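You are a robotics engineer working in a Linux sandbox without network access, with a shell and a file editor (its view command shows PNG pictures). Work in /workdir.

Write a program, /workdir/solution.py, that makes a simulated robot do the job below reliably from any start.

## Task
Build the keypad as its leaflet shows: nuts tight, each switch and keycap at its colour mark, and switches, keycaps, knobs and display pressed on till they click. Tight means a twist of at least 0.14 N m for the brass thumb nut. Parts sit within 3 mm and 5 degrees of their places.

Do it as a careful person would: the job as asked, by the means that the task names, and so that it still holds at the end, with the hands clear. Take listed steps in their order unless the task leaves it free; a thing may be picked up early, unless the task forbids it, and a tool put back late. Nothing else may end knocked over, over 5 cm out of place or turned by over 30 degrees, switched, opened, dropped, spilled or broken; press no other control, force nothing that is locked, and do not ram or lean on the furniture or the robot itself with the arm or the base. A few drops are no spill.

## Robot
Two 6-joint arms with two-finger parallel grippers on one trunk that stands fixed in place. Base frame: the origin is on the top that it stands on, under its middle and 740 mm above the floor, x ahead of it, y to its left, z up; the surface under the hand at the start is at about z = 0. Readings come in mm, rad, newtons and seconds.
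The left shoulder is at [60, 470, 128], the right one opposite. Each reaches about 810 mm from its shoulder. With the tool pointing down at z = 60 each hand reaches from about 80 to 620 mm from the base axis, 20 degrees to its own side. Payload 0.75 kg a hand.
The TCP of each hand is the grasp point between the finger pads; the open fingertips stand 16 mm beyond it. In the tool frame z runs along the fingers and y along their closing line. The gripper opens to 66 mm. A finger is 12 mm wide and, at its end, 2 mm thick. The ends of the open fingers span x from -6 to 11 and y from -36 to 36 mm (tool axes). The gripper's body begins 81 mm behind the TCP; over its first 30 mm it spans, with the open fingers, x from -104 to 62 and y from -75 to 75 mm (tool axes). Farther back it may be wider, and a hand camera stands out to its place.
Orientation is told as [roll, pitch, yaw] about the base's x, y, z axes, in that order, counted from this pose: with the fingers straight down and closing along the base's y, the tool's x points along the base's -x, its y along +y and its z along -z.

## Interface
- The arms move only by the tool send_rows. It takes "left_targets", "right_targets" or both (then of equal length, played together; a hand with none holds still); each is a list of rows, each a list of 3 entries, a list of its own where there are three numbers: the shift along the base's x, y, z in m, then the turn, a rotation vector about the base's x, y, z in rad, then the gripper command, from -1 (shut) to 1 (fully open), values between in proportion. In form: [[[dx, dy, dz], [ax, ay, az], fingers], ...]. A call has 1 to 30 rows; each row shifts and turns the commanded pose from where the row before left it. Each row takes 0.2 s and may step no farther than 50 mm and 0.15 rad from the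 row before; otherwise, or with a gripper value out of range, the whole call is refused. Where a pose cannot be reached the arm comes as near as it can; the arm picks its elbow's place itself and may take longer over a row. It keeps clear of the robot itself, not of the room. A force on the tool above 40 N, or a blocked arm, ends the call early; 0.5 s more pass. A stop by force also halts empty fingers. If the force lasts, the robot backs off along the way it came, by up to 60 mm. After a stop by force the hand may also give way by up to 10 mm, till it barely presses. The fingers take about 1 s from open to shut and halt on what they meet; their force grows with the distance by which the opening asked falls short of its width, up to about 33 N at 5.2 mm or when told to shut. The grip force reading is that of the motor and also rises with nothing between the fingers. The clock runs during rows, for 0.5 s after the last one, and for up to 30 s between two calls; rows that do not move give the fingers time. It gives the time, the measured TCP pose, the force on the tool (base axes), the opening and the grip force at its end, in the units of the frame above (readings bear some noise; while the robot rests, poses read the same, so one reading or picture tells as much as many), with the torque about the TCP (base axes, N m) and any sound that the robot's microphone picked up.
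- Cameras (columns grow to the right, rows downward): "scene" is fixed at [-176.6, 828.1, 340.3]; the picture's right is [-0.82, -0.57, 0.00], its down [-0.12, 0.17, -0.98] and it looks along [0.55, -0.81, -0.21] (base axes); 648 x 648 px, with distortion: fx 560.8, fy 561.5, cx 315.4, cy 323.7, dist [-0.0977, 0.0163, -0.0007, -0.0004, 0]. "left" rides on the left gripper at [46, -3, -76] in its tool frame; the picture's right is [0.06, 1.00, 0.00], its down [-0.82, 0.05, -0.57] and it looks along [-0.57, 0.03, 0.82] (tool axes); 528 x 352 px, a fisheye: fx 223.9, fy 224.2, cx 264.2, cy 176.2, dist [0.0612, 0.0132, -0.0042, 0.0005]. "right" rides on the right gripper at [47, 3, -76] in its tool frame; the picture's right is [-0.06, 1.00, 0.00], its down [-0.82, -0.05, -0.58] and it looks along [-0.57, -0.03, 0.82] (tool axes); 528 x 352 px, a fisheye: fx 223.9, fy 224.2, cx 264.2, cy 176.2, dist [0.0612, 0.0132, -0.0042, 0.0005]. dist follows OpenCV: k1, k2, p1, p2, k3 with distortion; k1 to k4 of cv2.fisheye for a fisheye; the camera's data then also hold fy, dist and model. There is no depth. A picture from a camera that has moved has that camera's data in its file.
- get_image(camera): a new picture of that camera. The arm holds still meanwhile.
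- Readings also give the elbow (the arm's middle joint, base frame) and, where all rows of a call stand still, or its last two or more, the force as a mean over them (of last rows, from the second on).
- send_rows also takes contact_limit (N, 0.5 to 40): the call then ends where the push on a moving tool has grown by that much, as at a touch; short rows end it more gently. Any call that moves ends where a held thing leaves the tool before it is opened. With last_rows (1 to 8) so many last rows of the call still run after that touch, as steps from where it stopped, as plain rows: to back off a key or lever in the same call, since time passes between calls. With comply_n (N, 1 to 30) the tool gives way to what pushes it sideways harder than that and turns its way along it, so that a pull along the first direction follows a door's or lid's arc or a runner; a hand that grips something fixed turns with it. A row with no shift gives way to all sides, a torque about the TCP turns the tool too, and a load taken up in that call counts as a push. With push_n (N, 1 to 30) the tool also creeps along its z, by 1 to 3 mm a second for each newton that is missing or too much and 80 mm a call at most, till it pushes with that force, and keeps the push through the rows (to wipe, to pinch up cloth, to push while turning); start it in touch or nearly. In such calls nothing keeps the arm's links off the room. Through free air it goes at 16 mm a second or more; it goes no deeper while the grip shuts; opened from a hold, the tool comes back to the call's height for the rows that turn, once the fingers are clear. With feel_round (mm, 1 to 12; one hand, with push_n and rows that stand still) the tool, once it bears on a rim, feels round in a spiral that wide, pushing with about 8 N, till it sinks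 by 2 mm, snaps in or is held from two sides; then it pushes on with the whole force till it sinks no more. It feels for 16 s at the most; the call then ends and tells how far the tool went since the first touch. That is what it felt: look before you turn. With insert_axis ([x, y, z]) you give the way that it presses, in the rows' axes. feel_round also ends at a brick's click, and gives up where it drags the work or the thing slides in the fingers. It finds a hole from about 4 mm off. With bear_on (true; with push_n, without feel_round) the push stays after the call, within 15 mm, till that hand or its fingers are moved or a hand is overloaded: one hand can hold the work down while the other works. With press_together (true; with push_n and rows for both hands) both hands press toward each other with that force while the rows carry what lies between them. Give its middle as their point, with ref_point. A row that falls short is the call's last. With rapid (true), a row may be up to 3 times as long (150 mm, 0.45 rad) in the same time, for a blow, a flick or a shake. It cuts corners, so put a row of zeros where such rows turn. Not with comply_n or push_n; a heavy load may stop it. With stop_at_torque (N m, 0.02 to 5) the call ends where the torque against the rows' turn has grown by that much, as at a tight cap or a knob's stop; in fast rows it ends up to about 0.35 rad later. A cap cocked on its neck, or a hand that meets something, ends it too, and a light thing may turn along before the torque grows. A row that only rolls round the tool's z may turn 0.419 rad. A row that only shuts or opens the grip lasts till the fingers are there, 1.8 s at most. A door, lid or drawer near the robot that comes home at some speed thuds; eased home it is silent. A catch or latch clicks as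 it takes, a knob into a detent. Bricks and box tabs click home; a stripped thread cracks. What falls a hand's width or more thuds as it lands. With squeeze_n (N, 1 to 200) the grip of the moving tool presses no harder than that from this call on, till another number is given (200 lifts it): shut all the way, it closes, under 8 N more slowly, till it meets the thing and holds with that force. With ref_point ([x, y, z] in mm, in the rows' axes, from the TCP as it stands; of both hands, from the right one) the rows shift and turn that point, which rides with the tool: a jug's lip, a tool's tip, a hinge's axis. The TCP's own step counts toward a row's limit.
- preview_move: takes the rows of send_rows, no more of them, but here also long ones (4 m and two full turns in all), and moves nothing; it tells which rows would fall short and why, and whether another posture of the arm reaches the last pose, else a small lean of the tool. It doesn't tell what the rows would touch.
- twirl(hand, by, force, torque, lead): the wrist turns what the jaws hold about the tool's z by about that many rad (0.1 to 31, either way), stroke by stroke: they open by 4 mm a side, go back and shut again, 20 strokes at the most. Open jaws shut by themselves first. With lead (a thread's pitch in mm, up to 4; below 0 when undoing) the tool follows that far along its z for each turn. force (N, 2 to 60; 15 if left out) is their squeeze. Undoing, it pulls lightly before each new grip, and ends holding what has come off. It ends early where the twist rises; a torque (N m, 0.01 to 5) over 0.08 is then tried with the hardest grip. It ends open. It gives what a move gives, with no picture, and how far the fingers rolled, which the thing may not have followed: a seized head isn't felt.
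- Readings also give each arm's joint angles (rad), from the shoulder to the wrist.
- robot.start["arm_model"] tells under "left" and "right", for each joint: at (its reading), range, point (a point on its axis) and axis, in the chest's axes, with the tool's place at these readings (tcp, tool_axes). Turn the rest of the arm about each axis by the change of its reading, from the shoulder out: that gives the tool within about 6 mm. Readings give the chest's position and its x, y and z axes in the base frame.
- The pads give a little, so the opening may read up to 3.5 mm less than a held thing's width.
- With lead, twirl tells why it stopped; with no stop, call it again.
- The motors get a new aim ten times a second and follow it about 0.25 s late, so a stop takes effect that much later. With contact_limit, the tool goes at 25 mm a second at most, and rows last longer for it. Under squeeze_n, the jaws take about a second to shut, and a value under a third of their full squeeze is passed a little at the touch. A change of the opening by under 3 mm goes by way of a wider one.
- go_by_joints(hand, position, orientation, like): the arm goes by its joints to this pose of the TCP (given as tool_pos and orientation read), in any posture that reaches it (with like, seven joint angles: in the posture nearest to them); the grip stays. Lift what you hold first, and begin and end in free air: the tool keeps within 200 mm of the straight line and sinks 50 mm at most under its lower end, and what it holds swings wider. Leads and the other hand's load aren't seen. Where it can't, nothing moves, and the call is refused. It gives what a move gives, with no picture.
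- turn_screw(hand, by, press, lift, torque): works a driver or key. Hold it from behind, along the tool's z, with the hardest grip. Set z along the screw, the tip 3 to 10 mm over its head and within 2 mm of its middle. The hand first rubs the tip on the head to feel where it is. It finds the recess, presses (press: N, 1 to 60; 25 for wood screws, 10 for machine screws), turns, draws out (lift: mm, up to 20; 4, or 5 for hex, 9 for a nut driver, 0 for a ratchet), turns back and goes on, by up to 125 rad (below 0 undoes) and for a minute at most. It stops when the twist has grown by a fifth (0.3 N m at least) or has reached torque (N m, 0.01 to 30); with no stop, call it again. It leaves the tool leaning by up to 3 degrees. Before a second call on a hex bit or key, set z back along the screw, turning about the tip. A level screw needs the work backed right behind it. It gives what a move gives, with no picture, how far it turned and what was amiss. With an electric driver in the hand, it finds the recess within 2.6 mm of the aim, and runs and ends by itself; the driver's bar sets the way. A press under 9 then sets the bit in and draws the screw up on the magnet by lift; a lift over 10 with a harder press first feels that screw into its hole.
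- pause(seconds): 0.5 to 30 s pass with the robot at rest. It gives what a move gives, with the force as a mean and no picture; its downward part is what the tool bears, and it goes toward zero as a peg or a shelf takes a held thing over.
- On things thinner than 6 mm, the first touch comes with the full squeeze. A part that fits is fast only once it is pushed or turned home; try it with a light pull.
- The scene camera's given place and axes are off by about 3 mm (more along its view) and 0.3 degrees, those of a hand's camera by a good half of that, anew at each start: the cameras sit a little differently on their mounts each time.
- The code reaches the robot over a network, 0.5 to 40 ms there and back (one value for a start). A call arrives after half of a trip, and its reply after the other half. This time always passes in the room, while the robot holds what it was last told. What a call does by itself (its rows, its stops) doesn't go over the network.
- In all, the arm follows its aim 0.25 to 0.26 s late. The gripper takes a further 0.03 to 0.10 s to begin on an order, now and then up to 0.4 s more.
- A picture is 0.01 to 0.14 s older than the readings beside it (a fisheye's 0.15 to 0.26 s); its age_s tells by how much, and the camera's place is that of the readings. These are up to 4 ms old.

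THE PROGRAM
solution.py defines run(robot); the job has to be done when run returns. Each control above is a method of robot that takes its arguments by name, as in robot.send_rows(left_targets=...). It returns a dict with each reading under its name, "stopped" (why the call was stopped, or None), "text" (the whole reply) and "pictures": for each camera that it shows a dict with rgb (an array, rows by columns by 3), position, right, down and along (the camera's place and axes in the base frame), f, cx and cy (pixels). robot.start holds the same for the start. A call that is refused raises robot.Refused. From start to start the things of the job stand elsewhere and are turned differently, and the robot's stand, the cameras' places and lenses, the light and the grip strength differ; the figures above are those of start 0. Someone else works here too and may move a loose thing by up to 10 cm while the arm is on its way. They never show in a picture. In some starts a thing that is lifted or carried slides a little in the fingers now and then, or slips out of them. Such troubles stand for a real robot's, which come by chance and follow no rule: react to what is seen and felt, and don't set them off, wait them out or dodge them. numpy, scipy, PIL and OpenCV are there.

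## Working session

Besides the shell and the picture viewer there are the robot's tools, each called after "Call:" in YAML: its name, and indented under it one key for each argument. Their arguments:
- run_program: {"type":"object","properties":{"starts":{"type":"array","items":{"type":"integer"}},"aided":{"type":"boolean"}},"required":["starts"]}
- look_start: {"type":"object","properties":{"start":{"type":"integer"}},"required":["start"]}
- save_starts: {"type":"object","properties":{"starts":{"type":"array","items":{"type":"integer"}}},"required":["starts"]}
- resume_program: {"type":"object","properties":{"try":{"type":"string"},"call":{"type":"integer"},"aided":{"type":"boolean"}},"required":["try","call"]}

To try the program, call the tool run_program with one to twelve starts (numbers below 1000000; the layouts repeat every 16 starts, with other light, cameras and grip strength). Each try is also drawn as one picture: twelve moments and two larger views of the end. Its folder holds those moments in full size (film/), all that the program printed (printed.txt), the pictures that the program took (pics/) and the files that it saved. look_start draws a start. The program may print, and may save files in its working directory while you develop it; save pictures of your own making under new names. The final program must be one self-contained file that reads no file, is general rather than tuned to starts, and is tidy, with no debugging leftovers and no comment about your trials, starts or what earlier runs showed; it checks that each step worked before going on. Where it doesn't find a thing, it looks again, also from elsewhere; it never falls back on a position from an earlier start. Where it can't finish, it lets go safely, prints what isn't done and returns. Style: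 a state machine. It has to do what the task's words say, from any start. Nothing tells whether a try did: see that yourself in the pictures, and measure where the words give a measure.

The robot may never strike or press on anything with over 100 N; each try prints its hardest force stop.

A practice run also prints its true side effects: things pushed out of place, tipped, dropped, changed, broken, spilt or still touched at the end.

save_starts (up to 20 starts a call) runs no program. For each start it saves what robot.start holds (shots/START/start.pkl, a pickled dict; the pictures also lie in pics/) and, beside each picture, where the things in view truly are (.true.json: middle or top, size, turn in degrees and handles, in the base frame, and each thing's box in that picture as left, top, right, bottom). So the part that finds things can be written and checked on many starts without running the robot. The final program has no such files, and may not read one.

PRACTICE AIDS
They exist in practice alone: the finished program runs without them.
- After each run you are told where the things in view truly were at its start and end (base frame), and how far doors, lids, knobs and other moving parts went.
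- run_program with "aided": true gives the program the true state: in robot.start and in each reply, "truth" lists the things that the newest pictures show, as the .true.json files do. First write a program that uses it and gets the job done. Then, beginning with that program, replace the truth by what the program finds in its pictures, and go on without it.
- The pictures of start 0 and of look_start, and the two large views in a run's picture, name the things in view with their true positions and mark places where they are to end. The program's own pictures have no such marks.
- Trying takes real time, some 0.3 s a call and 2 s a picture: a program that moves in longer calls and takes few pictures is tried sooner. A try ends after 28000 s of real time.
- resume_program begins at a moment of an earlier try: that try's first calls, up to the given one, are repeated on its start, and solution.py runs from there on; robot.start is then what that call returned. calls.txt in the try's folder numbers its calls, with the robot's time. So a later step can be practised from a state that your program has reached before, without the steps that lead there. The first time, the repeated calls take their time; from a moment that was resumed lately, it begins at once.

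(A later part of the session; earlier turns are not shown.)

View /workdir/tmp/a.png

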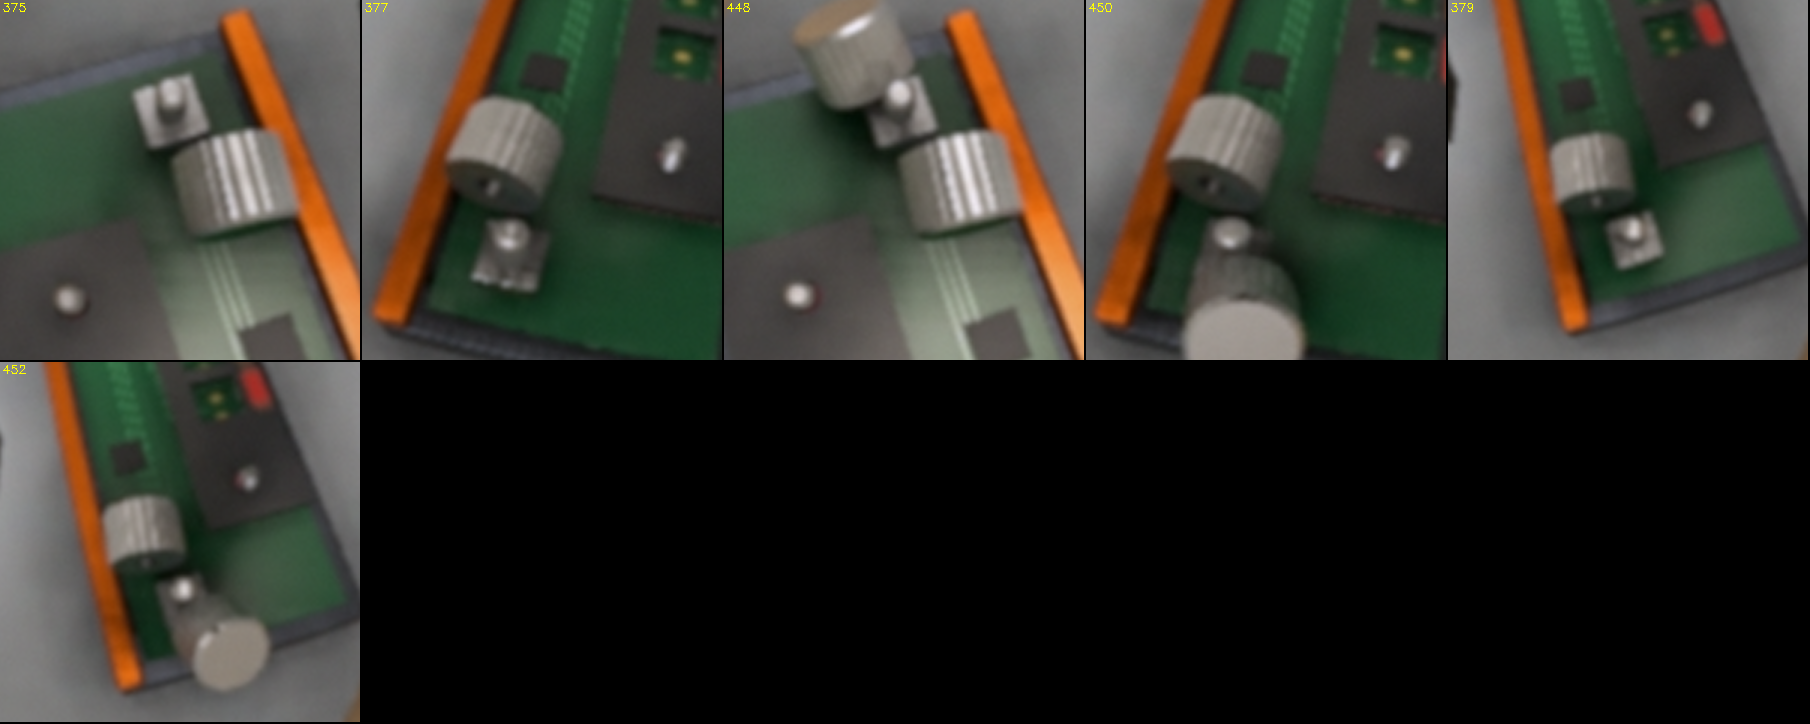

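```bash
cd /workdir; wc -l src/*; cat src/a_base.py; cat tmp/ed.py
```

```text
   160 src/a_base.py
   166 src/b_view.py
    92 src/c_align.py
   222 src/d_boards.py
   208 src/e_small.py
   263 src/f_find.py
   300 src/m_arm.py
    80 src/n_survey.py
   159 src/o_plan.py
   733 src/p_job.py
  2383 total
"""Builds the keypad: boards onto the case, nuts, switches, keycaps, display and knobs.

Lengths are in mm, angles in rad, poses are 4 x 4 matrices. A part's own frame has its origin in
the middle of its underside, x along the key row (red to yellow) and y toward the orange rim.
"""
from collections import namedtuple
from copy import copy
from itertools import product, takewhile

import cv2
import numpy as np
from scipy.spatial.transform import Rotation
from scipy.special import ndtri
from scipy.stats import theilslopes

cv2.setNumThreads(1)


# ---------------------------------------------------------------- poses

def pose(at=(0, 0, 0), turn=(0, 0, 0)):
    """The pose with this origin and this rotation vector."""
    result = np.eye(4)
    result[:3, :3] = cv2.Rodrigues(np.array(turn, float))[0]
    result[:3, 3] = at
    return result


def level(at, yaw=0.0):
    return pose(at, (0, 0, yaw))


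def hand_down(at, yaw=0.0):
    """The tool pose with the fingers straight down."""
    return level(at, yaw) @ np.diag([-1.0, 1.0, -1.0, 1.0])


def inverse(frame):
    return np.linalg.inv(frame)


def apply(frame, points):
    return np.asarray(points, float) @ frame[:3, :3].T + frame[:3, 3]


def turn_of(frame):
    return Rotation.from_matrix(frame[:3, :3]).as_rotvec()


def yaw_of(frame):
    return np.arctan2(frame[1, 0], frame[0, 0])


def tilt_of(frame):
    return np.arccos(np.clip(frame[2, 2], -1, 1))


def wrap(angle, period=2 * np.pi):
    return (angle + period / 2) % period - period / 2


def nudged(frame, step):
    """The frame shifted by step[:3] and turned about its own origin by step[3:], in outer axes."""
    result = pose(turn=step[3:]) @ frame
    result[:3, 3] = frame[:3, 3] + step[:3]
    return result


def step_to(start, goal):
    """The step that nudges start into goal."""
    return np.r_[goal[:3, 3] - start[:3, 3], turn_of(goal @ inverse(start))]


def unit(vectors):
    return vectors / (np.linalg.norm(vectors, axis=-1, keepdims=True) + 1e-12)


def first(entry):
    return entry[0]


def jacobian(function, values, steps):
    """The function's value and its slopes by finite differences."""
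    here = function(values)
    columns = [(function(values + step * axis) - here) / step for step, axis in zip(steps, np.eye(len(values)))]
    return here, np.array(columns).T


def robust_step(slopes, errors, scale, offsets, spreads, trust=1):
    """A Gauss-Newton step under a Cauchy loss, with a Gaussian prior that pulls the offsets to zero."""
    weighted = slopes.T * trust / (scale ** 2 + errors ** 2)
    prior = 1 / np.asarray(spreads, float) ** 2
    return -np.linalg.solve(weighted @ slopes + np.diag(prior), weighted @ errors + prior * offsets)


# ---------------------------------------------------------------- arm geometry

SHOULDERS = {"left": np.array([60.0, 470.0, 128.0]), "right": np.array([60.0, -470.0, 128.0])}
LINKS = [((0, 0, 0), 2), ((0, 0, 0), 1), ((59.55, 0, 300), 1), ((0, 0, 300), 2), ((0, 0, 0), 1), ((0, 0, 0), 2)]
WRIST_TO_TCP = 199.8
MOUNTS = {"left": pose((46.5, -2.8, -76.48), np.radians([-28.10, -26.45, 83.61])),
          "right": pose((46.42, 2.8, -76.28), np.radians([-26.89, -28.56, 90.22]))}


def chain(side, joints):
    """The tool's pose, and the axis and place of each joint."""
    frame, axes, places = pose(SHOULDERS[side]), [], []
    for angle, (offset, axis) in zip(joints, LINKS):
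        frame = frame @ pose(offset, angle * np.eye(3)[axis])
        axes.append(frame[:3, axis])
        places.append(frame[:3, 3])
    return frame @ pose((0, 0, WRIST_TO_TCP)), np.array(axes), np.array(places)


def joints_for(side, tool):
    """The joint angles of a tool pose with the elbow up, or None out of reach."""
    wrist = tool[:3, 3] - WRIST_TO_TCP * tool[:3, 2] - SHOULDERS[side]
    upper, lower, crook = np.hypot(59.55, 300), 300.0, np.arctan2(59.55, 300)
    span = np.linalg.norm(wrist)
    if not 60 < span < upper + lower:
        return None
    bend = np.arccos((span ** 2 - upper ** 2 - lower ** 2) / (2 * upper * lower))
    lean = np.arccos(wrist[2] / span) - np.arctan2(lower * np.sin(bend), upper + lower * np.cos(bend))
    swing = np.arctan2(wrist[1], wrist[0])
    rest = (inverse(level((0, 0, 0), swing) @ pose(turn=(0, lean + bend, 0))) @ tool)[:3, :3]
    return np.array([swing, lean - crook, bend + crook, np.arctan2(rest[1, 2], rest[0, 2]),
                     np.arccos(np.clip(rest[2, 2], -1, 1)), np.arctan2(rest[2, 1], -rest[2, 0])])


class Calibration:
    """How an arm's true pose differs from its readings, where its camera truly sits and how it blurs."""

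    # Joint offsets, sag of shoulder and elbow, lean and height of the stand.
    SPREADS = np.array([0.02, 0.02, 0.02, 0.05, 0.05, 0.05, 0.008, 0.008, 0.004, 0.004, 1.0])

    def __init__(self, side):
        self.side = side
        self.values = np.zeros(len(self.SPREADS))
        self.mount, self.blur = MOUNTS[side], 1.0

    def true_pose(self, joints, values=None):
        values = self.values if values is None else values
        forearm = np.sin(joints[1] + joints[2])
        sag = [0, values[6] * (np.sin(joints[1] + 0.2) + 0.6 * forearm - 1), values[7] * (forearm - 0.8), 0, 0, 0]
        shoulder = SHOULDERS[self.side]
        stand = pose(shoulder + (0, 0, values[10]), (values[8], values[9], 0)) @ pose(-shoulder)
        return stand @ chain(self.side, joints + values[:6] + sag)[0]

    def to_true(self, read):
        return self.true_pose(joints_for(self.side, read))

    def to_read(self, true):
        """The pose that the readings show when the tool is truly here, or None out of reach."""
        read = true
        for _ in range(6):
            joints = joints_for(self.side, read)
            if joints is None:
                return None
            read = read @ inverse(self.true_pose(joints)) @ true
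        return read
def sub(f,a,b,n=1):
    f='/workdir/src/'+f;s=open(f).read();assert s.count(a)>=1,(f,a);assert n!=1 or s.count(a)==1,(f,a,s.count(a));open(f,'w').write(s.replace(a,b))
def between(f,a,b,new):
    f='/workdir/src/'+f;s=open(f).read();i=s.index(a);j=s.index(b,i) if b else len(s);open(f,'w').write(s[:i]+new+s[j:])
```

```bash
cd /workdir; sed -n 1,370p src/p_job.py
```

```text
# ---------------------------------------------------------------- the job

MOST_FAILURES = 9
GOOD_SHARE = 0.35       # of a large part's outline that a picture has to bear out
BOARD_TRAVEL = 75.0     # the height at which boards are carried
BOARD_FLOORS = (17, 4, 29)      # about how high a loose board lies: on the rack, on the bench, on the studs
SMALL_PARTS_REGION = np.array([(10, -580), (515, 110)])
BOARDS_REGION = np.array([(60, -120), (540, 450)])


class Step:
    """One board or small part that goes onto the case, or, without a place there, only out of its way."""

    def __init__(self, part, at=None, under=None, near=None):
        self.part, self.under, self.failures = part, under, 0
        self.near = near        # where to fetch it from, if that matters
        self.mounted = False    # whether it has been let go on its seat
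        self.twists = []        # what a nut has borne in each stroke
        self.board = part if isinstance(part, Board) else None
        if self.board:
            self.name, self.seat = part.name, pose(part.seat)
        else:
            self.kind, self.name = part[0], f"{part[1]} {part[0]}"
            self.shape, self.fitting = SHAPES[self.kind], FITTINGS[self.kind]
            self.seat = None if at is None else pose((*at, self.fitting.home))


def leaflet_steps():
    steps = []
    for board in BOARDS:
        steps.append(Step(board, under=steps[-1] if steps else None))
    plate = steps[-1]
    steps += [Step(("nut", "brass"), (x, STUD_Y), plate) for x in STUD_X]
    switches = [Step(("switch", colour), (KEY_X[colour], STUD_Y), plate) for colour in COLOURS]
    steps += switches + [Step(("cap", switch.part[1]), switch.seat[:2, 3], switch) for switch in switches]
    steps.append(Step(("display", "purple"), apply(pose(CIRCUIT.seat), HEADER.mean(axis=0))[:2], plate))
    return steps + [Step(("knob", "grey"), CIRCUIT.seat[:2] + at, plate) for at in ENCODERS]


class Job:
    """The state machine. Each state is a method that returns the next state."""

    def __init__(self, robot):
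        self.robot = robot
        self.left, self.right = Arm(robot, "left"), Arm(robot, "right")
        self.arm = self.left            # the arm at work; all poses are as this arm sees them
        self.to_do, self.done, self.left_undone = leaflet_steps(), [], []
        self.mat = self.case = self.case_goal = self.drag = None
        self.case_moves = 0
        self.case_seen = 0.0            # when a picture last bore out both the sides and the ends of the case
        self.surveyed = False
        self.boards, self.homes = {}, {}    # where each loose board was last seen, and where it can be put back
        self.sightings = []
        self.target = None              # the sighting being fetched, with its pictures and its pose
        self.grip = self.held = None    # the grip in use, and the pose of the held part in the tool's frame

    def run(self):
        state = self.survey
        while state:
            try:
                state = state()
            except Exception as trouble:
                log('TROUBLE',trouble,'' if isinstance(trouble,Trouble) else __import__('traceback').format_exc())  #dbg
                print(f"trouble in {state.__name__}: {trouble}")
                if state == self.finish or not self.to_do:
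                    break
                self.step.failures += 1
                state = self.finish if self.step.failures > 2 * MOST_FAILURES else self.recover
        missing = [step.name for step in self.left_undone + self.to_do]
        print("not done: " + ", ".join(missing) if missing else "the keypad is built")

    @property
    def step(self):
        return self.to_do[0]

    # ------------------------------------------------------------ what lies where

    def keypad(self, *more):
        """The case with all that is on it by now, and with what these further steps add."""
        steps = self.done + list(more)
        blocks = [block(apply(step.seat, square(*step.shape.size)), step.fitting.home) for step in steps if not step.board]
        return stack([step.board for step in steps if step.board], blocks)

    def obstacles(self, but=None):
        """Boxes around the mat, the keypad and the loose small parts."""
        along = self.mat[1] - self.mat[0]
        boxes = [(level(self.mat[0], np.arctan2(along[1], along[0])), [(0, 0, -20), (np.linalg.norm(along), 840, MAT_TOP)])]
        boxes += [(self.case, corners) for corners in self.keypad().blocks + [block(square(*CASE.size), -20)]]
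        boxes += [(self.case, block(circle(6, STUD_TOP, (x, STUD_Y)), 0)) for x in STUD_X]
        for sighting in self.sightings:
            score, part = sighting.best()
            if sighting is not but and score > 0.75:
                boxes.append((sighting.fits[part][1], block(square(*SHAPES[part[0]].size + 2), -10)))
            elif sighting is not but and sighting.clearness > 0.25:
                boxes.append((pose(sighting.at), block(square(22, 22, 8), -20)))
        return boxes

    def free_spot(self, near):
        """A bare place on the mat, close to a point."""
        boards = [footprint(CASE, self.case)] + [footprint(board, frame) for board, frame in self.boards.items()]

        def cost(spot):
            room = [np.linalg.norm((spot - sighting.at)[:2]) - 12 for sighting in self.sightings]
            room += [-inside(corners, spot) for corners in boards]
            room += [inside(self.mat, spot), 540 - reach_of("right", spot)]
            return shortfall(np.array(room) / 42) + np.linalg.norm((spot - near)[:2]) / 600

        return min(ground_grid((210, -370), (440, 10), MAT_TOP, 12.0).reshape(-1, 3), key=cost)

    def look_past(self, view):
        """The picture without the pixels of the thing in the hand."""
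        if self.held is not None:
            corners = self.step.board.rim if self.step.board else self.step.shape.corners
            view.blank(apply(view.tool @ self.held, corners))
        return view

    def search(self, board, last_seen, floors):
        """Looks for a large part where it was last seen, then all over the arm's side. Returns its pose."""
        self.arm.gap = self.arm.gap if self.held is not None else FULL_OPENING
        for all_over in (False, True):
            views = [self.look_past(view) for view in look_from(self.arm, SURVEYS[self.arm.side] * all_over)]
            at = (locate(views, board, floors, BENCH)[0] if all_over else last_seen)[:3, 3]
            views = []
            for _ in range(4):
                views.append(self.look_past(look_at(self.arm, at, 105, views)))
                frame, shares = locate(views, board, floors, at[:2] + [[-170], [170]])
                if min(shares) > GOOD_SHARE and len(views) > 1:
                    return frame
                if shares[0] > GOOD_SHARE:
                    at = (at + frame[:3, 3]) / 2
                elif len(views) > 1:
                    break
        raise Trouble(f"the {board.name} is not to be seen")

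    def find_case(self):
        self.case = self.search(self.keypad(), self.case, [MAT_TOP + CASE_FEET])
        self.case_seen = self.arm.reply["time"]

    def measure_case(self, views):
        """Updates the case's pose from these pictures. Its ends, which may glare, need not show every time."""
        views, now = [self.look_past(copy(view)) for view in views], self.arm.reply["time"]
        rounds = [(4, NEAR, True), (4, WIDE, True)] + [(1.5, NEAR, False)] * (now < self.case_seen + 90)
        for lengthwise, reaches, with_ends in rounds:
            frame, (sides, ends) = follow_outlines(views, self.keypad(), level(self.case[:3, 3], yaw_of(self.case)),
                                                   (lengthwise, 4, 3, 0.006, 0.006, 0.03), reaches)
            log('  case #%d'%views[-1].n,ps(frame),'by',(inverse(self.case)@frame)[:3,3].round(1),'%.2f %.2f'%(sides,ends),*follow_outlines.last)  #dbg
            if sides > GOOD_SHARE and (ends > GOOD_SHARE or not with_ends):
                self.case, self.case_seen = frame, now if with_ends else self.case_seen
                return
        self.arm.rise(30)
        self.find_case()
        raise Trouble("the case was not where it had been")

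    def use(self, arm):
        if arm is not self.arm:
            park(self.arm)
            self.arm = arm
            self.find_case()

    def sight(self, views, region):
        """Replaces the sightings in a region by those in these pictures, the wanted part on the keypad included."""
        self.sightings = [old for old in self.sightings if np.any(old.at[:2] < region[0]) or np.any(old.at[:2] > region[1])]
        self.sightings += find_sightings(views, footprint(CASE, self.case), region)
        if self.done and not self.step.board:
            alike = [step.seat[:3, 3] for step in self.done if not step.board and step.part[1] == self.step.part[1]]
            alike += [CIRCUIT.seat + (*at, 0) for at in ENCODERS]
            self.sightings += find_strays(views, self.case, self.step.part, apply(self.case, alike))

    def look_around(self, at):
        views = []
        for _ in range(3):
            views.append(look_at(self.arm, at, 100, views))
        self.sight(views, np.clip(at[:2] + [[-130], [130]], *SMALL_PARTS_REGION))

    def seen_on_seat(self, view):
        """Whether the part shows on its seat, in this picture or else in one from elsewhere."""
        step, views = self.step, [view]
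        while True:
            self.measure_case(views[-1:])
            seat = self.case @ step.seat
            score, frame = Matcher(views[-1], apply(seat, step.shape.middle), step.shape, 6).match(seat)
            log('  on seat %.2f'%score,(inverse(seat)@frame)[:2,3].round(1),paint_of(patches_of(views[-1:],step.kind,frame),step.kind,frame))  #dbg
            seen = score > 0.45 and np.linalg.norm(step_to(seat, frame)[:2]) < 4.5
            if seen or len(views) > 1:
                return seen
            views.append(look_at(self.arm, seat[:3, 3], 55, views))

    # ------------------------------------------------------------ states: the course of the job

    def survey(self):
        """Calibrates both arms and notes where the boards, the mat, the case and the small parts lie."""
        self.arm = self.left
        views = calibrate(self.left)
        self.boards = {board: locate(views, board, BOARD_FLOORS[:2], BOARDS_REGION)[0] for board in BOARDS}
        self.arm = self.right
        views = calibrate(self.right)
        self.mat = find_mat(views)
        self.case, shares = locate(views, CASE, [MAT_TOP + CASE_FEET], BENCH)
        if min(shares) < GOOD_SHARE:
            self.find_case()
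        self.sight(views, SMALL_PARTS_REGION)
        align(self.right, views, touch_mat(self.right, [self.free_spot(near) for near in TOUCH_PLACES]))
        self.mat, self.surveyed = find_mat(views), True
        if min(shares) > GOOD_SHARE:
            self.case = follow_outlines(views, CASE, self.case, (8, 8, 10, 0.01, 0.01, 0.05), WIDE)[0]
        log('  case after touches',ps(self.case))  #dbg
        return self.choose_step

    def choose_step(self):
        while self.to_do and (self.step.failures > MOST_FAILURES or self.step.under in self.left_undone):
            self.left_undone.append(self.to_do.pop(0))
        if not self.to_do:
            return self.finish
        if not self.surveyed:
            return self.survey
        if self.step.seat is not None and self.plan_case():
            return self.clear_way
        self.use(self.left if self.step.board else self.right)
        if self.step.mounted:
            return self.check_board if self.step.board else self.check_part
        return self.find_board if self.step.board else self.find_part

    def plan_case(self):
        """Whether the case has to be moved; if so, sets its goal and the next drag toward it."""
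        for_boards = self.step.board is not None
        now = awkwardness(self.case, for_boards, self.mat)
        margin = 0.9 if self.case_goal is None and (self.done or self.case_moves) else 0.3
        if now > margin and self.case_goal is None:
            self.case_goal = place_for_case(
                self.case, for_boards, self.mat, [point for board, frame in self.boards.items() for point in apply(frame, board.rim)],
                [sighting.at for sighting in self.sightings if sighting.best()[0] > 0.75])
        self.drag = None
        if now > margin and now > awkwardness(self.case_goal, for_boards, self.mat) + margin and self.case_moves < 14:
            self.drag = next_drag(self.case, self.case_goal, self.mat, self.arm.side)
        log('  awkward %.2f'%now,'goal',None if self.case_goal is None else (ps(self.case_goal),'%.2f'%awkwardness(self.case_goal,for_boards,self.mat)),self.drag and (self.drag.side,self.drag.end,ps(self.drag.way[-1])))  #dbg
        self.case_goal = self.case_goal if self.drag else None
        return self.drag is not None

    def clear_way(self):
        """Has a small part set aside if it lies where the case is to go."""
        self.case_moves += 1
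        for sighting in self.sightings:
            score, part = sighting.best()
            if score > 0.75 and self.case_moves < 8 and in_the_way(self.drag.way, self.case_goal, sighting.at)[0]:
                self.to_do.insert(0, Step(part, near=sighting.at))
                return self.choose_step
        return self.move_case

    def step_done(self):
        log('DONE',self.step.name,'failures',self.step.failures)  #dbg
        self.done.append(self.to_do.pop(0))
        return self.choose_step

    def recover(self):
        """Lifts the hand clear, and goes on with or without the part in it."""
        if self.held is None and self.arm.gap == 0:
            self.arm.set_gap(36)
        self.arm.rise(40)
        if self.held is None:
            return self.choose_step
        if not self.arm.holds(self.grip.width):
            return self.lose_part
        take_anew = self.step.failures % 3 == 0 or self.step.seat is None or not self.grip.direct
        if self.step.board:
            return self.put_board_back if take_anew else self.lay_board
        return self.set_part_down if take_anew else self.check_hold

    def lose_part(self):
        """The part has left the fingers; it is looked for where it may have fallen."""
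        at = apply(self.arm.true_pose(), self.held[:3, 3])
        print(f"the {self.step.name} slipped out of the fingers")
        self.held = None
        self.arm.set_gap(FULL_OPENING)
        if self.step.board:
            self.boards[self.step.board] = pose(np.r_[at[:2], RACK_TOP])
        else:
            self.look_around(at * (1, 1, 0) + 15 * UP)
        return self.choose_step

    def finish(self):
        if self.held is not None:
            self.put_board_back() if self.step.board else self.set_part_down()
        self.arm.rise(30)
        park(self.arm)

    # ------------------------------------------------------------ states: the case and the boards

    def move_case(self):
        """Leads one end of the case toward where both arms reach it, by the stud or by the nut on it."""
        self.use(self.left if self.drag.side == "left" else self.right)
        arm, end = self.arm, self.drag.end
        top = max([CASE.size[2]] + [step.board.seat[2] + step.board.size[2] for step in self.done if step.board])
        grip, arm.gap = raised(self.drag.grip, top - CASE.size[2]), FULL_OPENING
        arm.arrive(raised(self.case @ grip, 50))
        self.measure_case([arm.look()])
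        arm.gap = 34
        arm.land(raised(self.case @ grip, 8), 1.5)
        arm.sink_to((self.case @ grip)[2, 3] + 1.5)
        arm.set_gap(0)
        log('  shut',arm.reading('opening'),arm.reading('finger_force'))  #dbg
        nuts = [step for step in self.done if not step.board and step.kind == "nut" and step.seat[0, 3] * end > 0]
        if arm.holds(SHAPES["nut"].size[0] if nuts else 5):
            floor = arm.true_pose()[2, 3]
            for _ in range(5):
                if arm.true_pose()[2, 3] < floor + 6:
                    arm.shift(8 * UP, pace=4, rest=2)
            way = dragged(self.case, end, self.drag.way[-1])
            lifted = step_to(arm.to_read(way[0] @ grip), arm.aim)
            log('  lifted',lifted.round(2),'real %.1f'%(arm.true_pose()[2,3]-floor))  #dbg
            stopped = arm.follow([nudged(arm.to_read(frame @ grip), lifted) for frame in way[1:] + way[-1:]])
            for _ in range(3):
                short = step_to(arm.true_pose(), way[-1] @ grip)[:2]
                if not stopped and np.linalg.norm(short) > 5:
                    stopped = arm.shift(np.clip(short, -20, 20), pace=6, rest=2)
            self.case = raised(arm.true_pose() @ inverse(grip), floor - arm.true_pose()[2, 3])
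            log('  at end real %.1f'%(arm.true_pose()[2,3]-floor),arm.reading('contact_force'))  #dbg
            arm.sink_to(floor + 2, beyond=20)
        arm.set_gap(34)
        arm.rise(50)
        for step in nuts:
            step.twists = []
            self.done.remove(step)
            self.to_do.insert(0, step)
        self.find_case()
        return self.choose_step

    def find_board(self):
        """Takes a close look at the case and at the board, and chooses the grip."""
        arm, board = self.arm, self.step.board
        arm.gap = FULL_OPENING
        if self.step.failures:
            self.boards[board] = self.search(board, self.boards[board], BOARD_FLOORS)
        lying, seat = self.boards[board], self.case @ self.step.seat
        if board is DAMPER and np.sin(yaw_of(lying)) > 0:
            lying = lying @ level((0, 0, 0), np.pi)
        tool = min(board_grips(), key=lambda grip: strain(arm.side, lying @ grip) + strain(arm.side, seat @ grip)
                   + reach_of(arm.side, (seat @ grip)[:3, 3]) / 500)
        # A board that has come to lie on the case hides it; it goes back to its place first.
        on_case = beside_case(self.case, apply(lying, board.rim)).min() < 3 and board in self.homes
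        if not on_case:
            arm.go(board_view(seat, tool))
            self.measure_case([arm.look()])
        arm.arrive(board_view(lying, tool))
        view = arm.look()
        lying, shares = follow_outlines([view], board, lying, (6, 6, 4, 0.1, 0.02, 0.05), WIDE[1:])
        log('  board #%d'%view.n,ps(lying),shares.round(2),*follow_outlines.last)  #dbg
        if min(shares) < 0.7 * GOOD_SHARE:
            raise Trouble(f"the {board.name} is not where it had been")
        away = 0 if on_case else away_from_mat(view, board, lying)
        if not on_case and (away or board not in self.homes):
            self.homes[board] = lying @ pose((0, 24 * away, 0))
        if board is CIRCUIT and (on_case or away):
            self.grip = Grip(0, lying, by_header(tool), 5, 18, False)
        else:
            self.grip = Grip(0, lying, tool, board.size[1], board.size[1] + 14, not on_case)
        return self.pick_board

    def pick_board(self):
        arm, grip = self.arm, self.grip
        tool = grip.part @ grip.tool
        arm.gap = min(grip.gap, FULL_OPENING)
        arm.land(raised(tool, 10), 1.2)
        if grip.direct and grip.part[2, 3] > RACK_TOP - 5:
            arm.sink_to(tool[2, 3])
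        else:
            arm.feel_down(arm.true_pose()[2, 3] - tool[2, 3] + 2)
        arm.set_gap(0)
        log('  shut',arm.reading('opening'),(inverse(tool)@arm.true_pose())[:3,3].round(1))  #dbg
```

```bash
cd /workdir; sed -n 371,760p src/p_job.py
```

```text
        if not arm.holds(grip.width):
            arm.set_gap(grip.gap)
            raise Trouble(f"the fingers missed the {self.step.name}")
        self.held = inverse(arm.true_pose()) @ grip.part
        arm.shift(40 * UP, pace=10)
        return self.lay_board if grip.direct else self.put_board_back

    def put_board_back(self):
        arm, home = self.arm, self.homes[self.step.board]
        arm.arrive(raised(home @ inverse(self.held), 30), over=BOARD_TRAVEL, pace=30)
        arm.feel_down(34)
        arm.set_gap(self.grip.gap)
        self.held, self.boards[self.step.board] = None, home
        self.step.failures += 1
        arm.rise(45)
        return self.choose_step

    def measure_board(self, view, spreads, reaches):
        """Updates the pose of the board in the hand. Returns whether the picture bears it out."""
        if not self.arm.holds(self.grip.width):
            raise Trouble(f"the {self.step.name} is no longer in the hand")
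        frame, shares = follow_outlines([view], self.step.board, view.tool @ self.held, spreads, reaches)
        log('  held #%d'%view.n,ps(inverse(view.tool@self.held)@frame),shares.round(2),*follow_outlines.last,'to seat',ps(inverse(self.case@self.step.seat)@frame))  #dbg
        if min(shares) > 0.7 * GOOD_SHARE:
            self.held = inverse(view.tool) @ frame
        return min(shares) > 0.7 * GOOD_SHARE

    def lay_board(self):
        """Lowers the board over the studs and lets go above its seat, for it to slide down them."""
        arm, step = self.arm, self.step

        def goal(height):
            return raised(self.case @ step.seat @ inverse(self.held), height)

        arm.arrive(goal(38), over=BOARD_TRAVEL, pace=30)
        view = arm.look()
        if not (self.measure_board(view, (2, 2, 2, 0.03, 0.03, 0.02), NEAR)
                or self.measure_board(view, (6, 6, 6, 0.1, 0.1, 0.05), (20,) + WIDE)):
            raise Trouble(f"the {step.name} has shifted in the fingers")
        hover = STUD_TOP - step.seat[2, 3] + 5
        for _ in range(4):
            arm.land(goal(hover), 0.6)
            view = arm.look()
            self.measure_board(view, (1, 1, 1.5, 0.01, 0.015, 0.01), NEAR)
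            self.measure_case([view])
            log('  holes',self.hole_misses().round(1).tolist())  #dbg
            if np.linalg.norm(self.hole_misses()[:, :2], axis=1).max() < 1.0:
                break
        # Beside the circuit board there is no room for a finger below the top of the rim.
        arm.sink_to(goal(9.5 if step.board is CIRCUIT else 2)[2, 3])
        if step.board is not CIRCUIT:
            self.measure_board(arm.look(), (2, 2, 2, 0.03, 0.05, 0.02), NEAR)
            log('  holes sunk',self.hole_misses().round(1).tolist())  #dbg
            if self.hole_misses()[:, 2].max() > -1.5:
                raise Trouble(f"the {step.name} did not go over the studs")
        arm.set_gap(self.grip.width + 8)
        self.held, step.mounted = None, True
        arm.rise(45)
        return self.check_board

    def hole_misses(self):
        """Where the holes of the board in the hand are, each counted from the top of its stud."""
        studs = np.array([(x, STUD_Y, STUD_TOP) for x in STUD_X])
        holes = (studs - self.step.seat[:3, 3]) * (1, 1, 0)
        return apply(inverse(self.case) @ self.arm.true_pose() @ self.held, holes) - studs

    def check_board(self):
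        """Looks whether the board lies flat on its seat, judged against the case in the same picture."""
        arm, step = self.arm, self.step
        self.boards[step.board] = self.case @ step.seat
        arm.gap, step.mounted = FULL_OPENING, False
        arm.go(board_view(self.case @ step.seat, self.grip.tool), over=0)
        view, below = arm.look(), self.keypad()
        below.blocks = self.keypad(step).blocks
        case, shares = follow_outlines([view], below, self.case, (4, 4, 3, 0.006, 0.006, 0.03))
        log('  case under it',(inverse(self.case)@case)[:3,3].round(1),shares.round(2),*follow_outlines.last)  #dbg
        self.case = case if shares[0] > GOOD_SHARE else self.case
        frame, shares = follow_outlines([view], step.board, self.case @ step.seat, (3, 3, 3, 0.03, 0.03, 0.02))
        off = step_to(self.case @ step.seat, frame)
        log('  laid #%d'%view.n,ps(inverse(self.case@step.seat)@frame),shares.round(2),*follow_outlines.last)  #dbg
        if min(shares) < 0.7 * GOOD_SHARE or np.linalg.norm(off[:3] / (3, 3, 4)) > 1 or np.linalg.norm(off[3:]) > 0.045:
            raise Trouble(f"the {step.name} does not lie on its seat")
        del self.boards[step.board]
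        return self.step_done

    # ------------------------------------------------------------ states: fetching a small part

    def find_part(self):
        """Takes a close look at the likeliest sighting of the part."""
        arm, part = self.arm, self.step.part
        arm.gap = FULL_OPENING
        likely = [sighting for sighting in self.sightings if part not in sighting.ruled_out and sighting.rating(part) > 0.33]
        if self.step.near is not None:
            likely = [sighting for sighting in likely if np.linalg.norm(sighting.at - self.step.near) < 25]
            if not likely:
                self.to_do.pop(0)
                return self.choose_step
        if not likely:
            self.sight(look_from(arm, SURVEYS[arm.side]), SMALL_PARTS_REGION)
            raise Trouble(f"the {self.step.name} had to be searched for anew")
        sighting = self.target = max(likely, key=lambda entry: entry.rating(part))
        expected = sighting.best()[0] > 0.75
        sighting.ruled_out.add(part)
        sighting.inspect(lambda earlier: look_at(arm, sighting.at, 35, earlier), part)
        log('  inspect',part,sighting.at.round(),[v.n for v in sighting.views],{p[0][:3]+p[1][:3]:round(f[0],2) for p,f in sighting.fits.items() if p},ps(sighting.fits[part][1]) if part in sighting.fits else '')  #dbg
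        score, seen = sighting.best()
        if seen == part and score > 0.68:
            sighting.ruled_out.clear()
            return self.pick_part
        if expected and score < 0.68:
            self.look_around(sighting.at)
            raise Trouble(f"the {self.step.name} is not where it had been")
        return self.find_part

    def pick_part(self):
        arm, step, sighting = self.arm, self.step, self.target
        frame = sighting.fits[step.part][1]
        upright, lowest = tilt_of(frame) < 0.16, step.shape.lowest(frame)
        frame = level(frame[:3, 3], yaw_of(frame)) if upright else frame
        # On the bench, the floor tells the height better than the pictures do.
        lift = MAT_TOP * (inside(self.mat, sighting.at) + lowest > 0.5) - step.shape.lowest(frame)
        if not sighting.floor and (upright or abs(lift) < 5):
            frame = raised(frame, lift)
        options = grips(arm.side, step.kind, frame, self.obstacles(but=sighting))
        grip = next((grip for grip in options[:16] if arm.can_go(raised(grip.part @ grip.tool, 3))), None)
        if grip is None:
            raise Trouble(f"there is no way to take hold of the {step.name}")
        log('  grip cost %.2f'%grip.cost,'direct',grip.direct,'gap',grip.gap,ps(grip.part@grip.tool@hand_down((0,0,0))))  #dbg
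        arm.gap, frame = grip.gap, grip.part
        arm.arrive(raised(frame @ grip.tool, 35))
        lean, standing = 0.1 * (not upright), upright and not sighting.floor
        spreads = (3, 3, 3 * (not standing), lean, lean, max(lean, 0.15 * bool(step.shape.period)))
        clear = apply(frame, step.shape.corners)[:, 2].max() + 3 - apply(frame @ grip.tool, finger_ends(20))[:, 2].min()
        for height in (clear, 4):
            sighting.views = ([] if standing else sighting.views) + [arm.look()]
            frame = fit_shape(patches_of(sighting.views, step.kind, frame), step.part, frame, spreads, (3, 2, 1, 0, 0))
            score = likeness(sighting.views[-1:], step.kind, frame)
            log('  pre #%d'%sighting.views[-1].n,ps(frame),'%.2f'%score)  #dbg
            if score < 0.3:
                raise Trouble(f"the {step.name} has moved")
            arm.land(raised(frame @ grip.tool, height), 1.2 if height > 4 else 0.8)
        arm.sink_to((frame @ grip.tool)[2, 3])
        arm.set_gap(0)
        if not arm.holds(grip.width):
            arm.set_gap(grip.gap)
            raise Trouble(f"the fingers missed the {step.name}")
        # The pads centre and square the part; they leave its place and its lean along their faces as it was.
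        off = step_to(inverse(grip.tool), inverse(arm.true_pose()) @ frame)
        self.grip, self.held = grip, nudged(inverse(grip.tool), off * (1, 0, 1, 0, 1, 0))
        log('  shut',arm.reading('opening'),'off',off.round(2))  #dbg
        self.sightings = [other for other in self.sightings if np.linalg.norm((other.at - sighting.at)[:2]) > 12]
        arm.shift(35 * UP, pace=12)
        return self.check_hold if grip.direct and step.seat is not None else self.set_part_down

    def measure_part(self):
        """Updates the pose of the part in the hand. One picture tells little of its depth and lean."""
        arm, step = self.arm, self.step
        if not arm.holds(self.grip.width):
            raise Trouble(f"the {step.name} is no longer in the hand")
        view = arm.look().in_tool()
        patches = patches_of([view], step.kind, self.held)
        frame = fit_shape(patches, step.part, self.held, (4, 0.5, 4, 0.01, 0.15, 0.01), (4, 3, 2, 1, 0, 0, 0))
        loose = frame  #dbg
        if abs(step_to(self.held, frame)[4]) < 0.2:
            before, after = (apply(entry, step.shape.middle) - view.camera[:3, 3] for entry in (self.held, frame))
            slid = abs(after[2] - before[2]) > 3
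            shift = after * (1 if slid else before[2] / after[2]) - before
            frame = fit_shape(patches, step.part, pose(shift) @ self.held, (2, 0.5, 2 * slid, 0, 0, 0), (1, 0, 0))
        log('  hold #%d'%view.n,'loose',(step_to(self.held,loose)*[1,1,1,57,57,57]).round(1),'%.2f'%likeness([view],step.kind,loose),'taken',step_to(self.held,frame)[:3].round(1),'%.2f'%likeness([view],step.kind,frame),'at',frame[:3,3].round(1))  #dbg
        self.held = frame

    def set_part_down(self):
        """Stands the part on a bare place, as upright as it goes, to take it anew from there."""
        arm, step = self.arm, self.step
        spot = self.free_spot(np.array([300, -230, 0]))
        goal = setting_down(arm.side, step.kind, self.held, spot, self.obstacles())
        arm.arrive(raised(goal, 35))
        self.measure_part()
        goal = setting_down(arm.side, step.kind, self.held, spot, self.obstacles())
        log('  set down',ps(goal@self.held),'tool',ps(goal@hand_down((0,0,0))))  #dbg
        arm.arrive(raised(goal, 20), over=0)
        arm.land(raised(goal, 10), 2.0)
        arm.feel_down(18)
        frame = arm.true_pose() @ self.held
        arm.set_gap(self.grip.width + 10)
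        self.held = None
        self.sightings.append(Sighting(apply(frame, step.shape.middle), 0.5, {step.part: (0.76, frame)}, disturbed=True))
        step.failures += 1
        arm.rise(45)
        return self.choose_step

    # ------------------------------------------------------------ states: mounting a small part

    def at_seat(self, tool, height):
        """This tool pose, given in the part's frame, with the part this high over its seat and either way round."""
        # The camera sees the case best when it looks from the middle toward the nearer end.
        seat, side = self.step.seat, self.arm.side
        tools = [self.case @ seat @ level((0, 0, 0), np.pi * (seat[0, 3] < 0) + turn) @ tool for turn in (0, np.pi)]
        return raised(tools[strain(side, tools[0]) > strain(side, tools[1]) + 0.4], height)

    def mounting_pose(self, height):
        """The tool pose that has the held part this high over where it first meets its seat."""
        return self.at_seat(inverse(self.held), self.step.fitting.entry - self.step.fitting.home + height)

    def check_hold(self):
        """Measures the part in the fingers against the bare mat beside the keypad."""
        tool = self.mounting_pose(20)
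        tool[:2, 3] = self.free_spot(tool[:3, 3])[:2]
        self.arm.go(tool, over=75)
        self.measure_part()
        off = step_to(inverse(self.grip.tool), self.held)
        if abs(off[0]) > 4 or not -3 < off[2] < 3.5 or abs(off[4]) > 0.1:
            return self.set_part_down
        return self.align_part

    def align_part(self):
        """Looks at the seat and brings the part close over it."""
        arm = self.arm
        arm.arrive(self.mounting_pose(30) @ pose((-30, 0, 0)), over=75)
        overview = arm.look()
        self.measure_case([overview])
        for attempt in range(3):
            arm.land(self.mounting_pose(6), 0.55)
            if not attempt:
                self.measure_case([overview, arm.look()])
            miss = step_to(arm.true_pose(), self.mounting_pose(6))
            log('  hover miss',(miss*[1,1,1,57,57,57]).round(1))  #dbg
            if np.linalg.norm(miss[:2]) < 0.7 and abs(miss[2]) < 3:
                break
        if not arm.holds(self.grip.width):
            raise Trouble(f"the {self.step.name} is no longer in the hand")
        return self.start_nut if self.step.kind == "nut" else self.press_part

    def above_seat(self):
        return (inverse(self.case @ self.step.seat) @ self.arm.true_pose() @ self.held)[:3, 3]

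    def press_part(self):
        """Presses the part on until it clicks; where it bears on a rim, the hand feels round for the way in."""
        arm, step = self.arm, self.step
        arm.sounds, found = "", step.fitting.found - step.fitting.home
        arm.press(step.fitting.force, self.above_seat()[2] + 6, lightly=self.above_seat()[2] - found)
        log('  pressed',arm.clicked(),self.above_seat().round(1))  #dbg
        if not arm.clicked() and self.above_seat()[2] > found and arm.holds(self.grip.width):
            arm.feel_round(step.fitting.force)
            log('  felt round',arm.clicked(),self.above_seat().round(1))  #dbg
        if not arm.clicked() and (self.above_seat()[2] > found or step.kind == "cap" or not arm.holds(self.grip.width)):
            raise Trouble(f"the {step.name} did not go in")
        arm.set_gap(self.grip.width + 7)
        self.held = None
        arm.rise(45)
        step.mounted = arm.clicked()
        return self.check_part if step.mounted else self.press_from_above

    def press_from_above(self):
        """Pushes a part that has gone in but has not clicked, with the shut fingers."""
        arm, step = self.arm, self.step
        yaw = yaw_of(arm.true_pose() @ hand_down((0, 0, 0)))
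        top = grip_pose(apply(self.case @ step.seat, step.shape.height * UP), yaw)
        arm.set_gap(0)
        arm.land(raised(top, 10), 0.8)
        arm.press(step.fitting.force + 4, 18)
        log('  top press',arm.clicked(),(inverse(top)@arm.true_pose())[:3,3].round(1))  #dbg
        arm.rise(40)
        arm.set_gap(40)
        step.mounted = arm.clicked()
        return self.check_part if step.mounted else self.take_back

    def take_back(self):
        """The part is not home, so it counts as a loose part that lies on the keypad."""
        step = self.step
        frame, step.mounted, step.twists = self.case @ step.seat, False, []
        self.sightings.append(Sighting(apply(frame, step.shape.middle), 0.5, {step.part: (0.76, frame)}, True, frame[2, 3]))
        raise Trouble(f"the {step.name} is not home")

    def check_part(self):
        """Looks whether the part that was let go is on its seat."""
        self.arm.gap = 40
        self.arm.go(self.at_seat(grip_pose((0, 0, 0)) @ pose((-15, 0, 0)), 48), over=75)
        if not self.seen_on_seat(self.arm.look()):
            return self.take_back
        return self.take_nut_anew if self.step.kind == "nut" else self.step_done

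    # ------------------------------------------------------------ states: the nuts

    def start_nut(self):
        """Sets the nut onto the stud and loosens the grip."""
        arm = self.arm
        if not arm.feel_down(11):
            raise Trouble("the nut did not meet the stud")
        log('  on stud',self.above_seat().round(1))  #dbg
        if np.linalg.norm(self.above_seat()[:2]) > 1.3 and self.step.failures < 4:
            raise Trouble("the nut came down beside the stud's middle")
        self.held, self.step.mounted = None, True
        arm.set_gap(0, 15)
        return self.run_nut_down

    def regrip_nut(self, squeeze):
        """Opens the fingers, rolls back, and shuts them again around the stud. Returns whether they hold the nut."""
        arm = self.arm
        arm.set_gap(28)
        between_tips = apply(arm.true_pose(), (FINGER_MIDDLE - NUT_OFF_MIDDLE, 0, FINGERTIP))
        off = apply(self.case @ self.step.seat, 5.5 * UP) - between_tips
        arm.shift(np.clip(0.4 * off, -2, 2))
        arm.roll_to(-2.2)
        arm.set_gap(0, squeeze)
        log('    regrip off',off.round(1),'op',arm.reading('opening'))  #dbg
        return arm.holds(self.step.shape.size[0])

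    def leave_nut(self):
        self.arm.set_gap(32)
        self.arm.rise(45)

    def run_nut_down(self):
        """Turns the nut with a light grip until it goes hard."""
        for _ in range(14):
            if self.arm.roll_to(2.5, stop_at_torque=0.1) or not self.regrip_nut(15):
                break
        self.leave_nut()
        return self.check_part

    def take_nut_anew(self):
        """Centres the open fingers around the nut."""
        arm, around = self.arm, self.at_seat(grip_pose((0, 0, 0)) @ pose((NUT_OFF_MIDDLE, 0, 0)), self.step.fitting.tips)
        arm.gap = 32
        arm.arrive(raised(around, 20), over=0.1)
        arm.land(raised(around, 3), 0.8)
        arm.sink_to(around[2, 3])
        return self.tighten_nut

    def twist_nut(self, idle):
        """One short stroke. Returns the highest twist that the nut has borne, beyond the wrist's idle twist."""
        twists = []
        while len(twists) < 5 and self.arm.sure_of_aim and max(twists, default=0) < TIGHT + 0.05:
            self.arm.roll(0.2, 0.1)
            twists.append(self.arm.twist() - idle)
        log('    twists',np.round(twists,2),'idle %.2f'%idle)  #dbg
        return max(twists, default=0)

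    def tighten_nut(self):
        """Turns the nut with the hardest grip until it has twice borne more than the twist asked for."""
        arm, step, idle = self.arm, self.step, []
        for _ in range(3):
            arm.roll(0.1)
            idle.append(arm.twist())
        for stroke in range(6):
            if not arm.sure_of_aim or not self.regrip_nut(200):
                break
            step.twists.append(self.twist_nut(np.mean(idle)))
            if sorted([0] + step.twists)[-2] > TIGHT + (0.03 if len(step.twists) < 6 else 0.01):
                self.leave_nut()
                return self.step_done
            if stroke and max(step.twists[-2:]) < 0.06 and step.failures < MOST_FAILURES and self.regrip_nut(15):
                step.failures, step.twists = step.failures + 1, []
                return self.run_nut_down
        bare_stud = stroke == 0 and arm.reading("opening") < 8
        self.leave_nut()
        if bare_stud:
            return self.take_back
        raise Trouble("the nut is not tight yet")


def run(robot):
    Job(robot).run()
```

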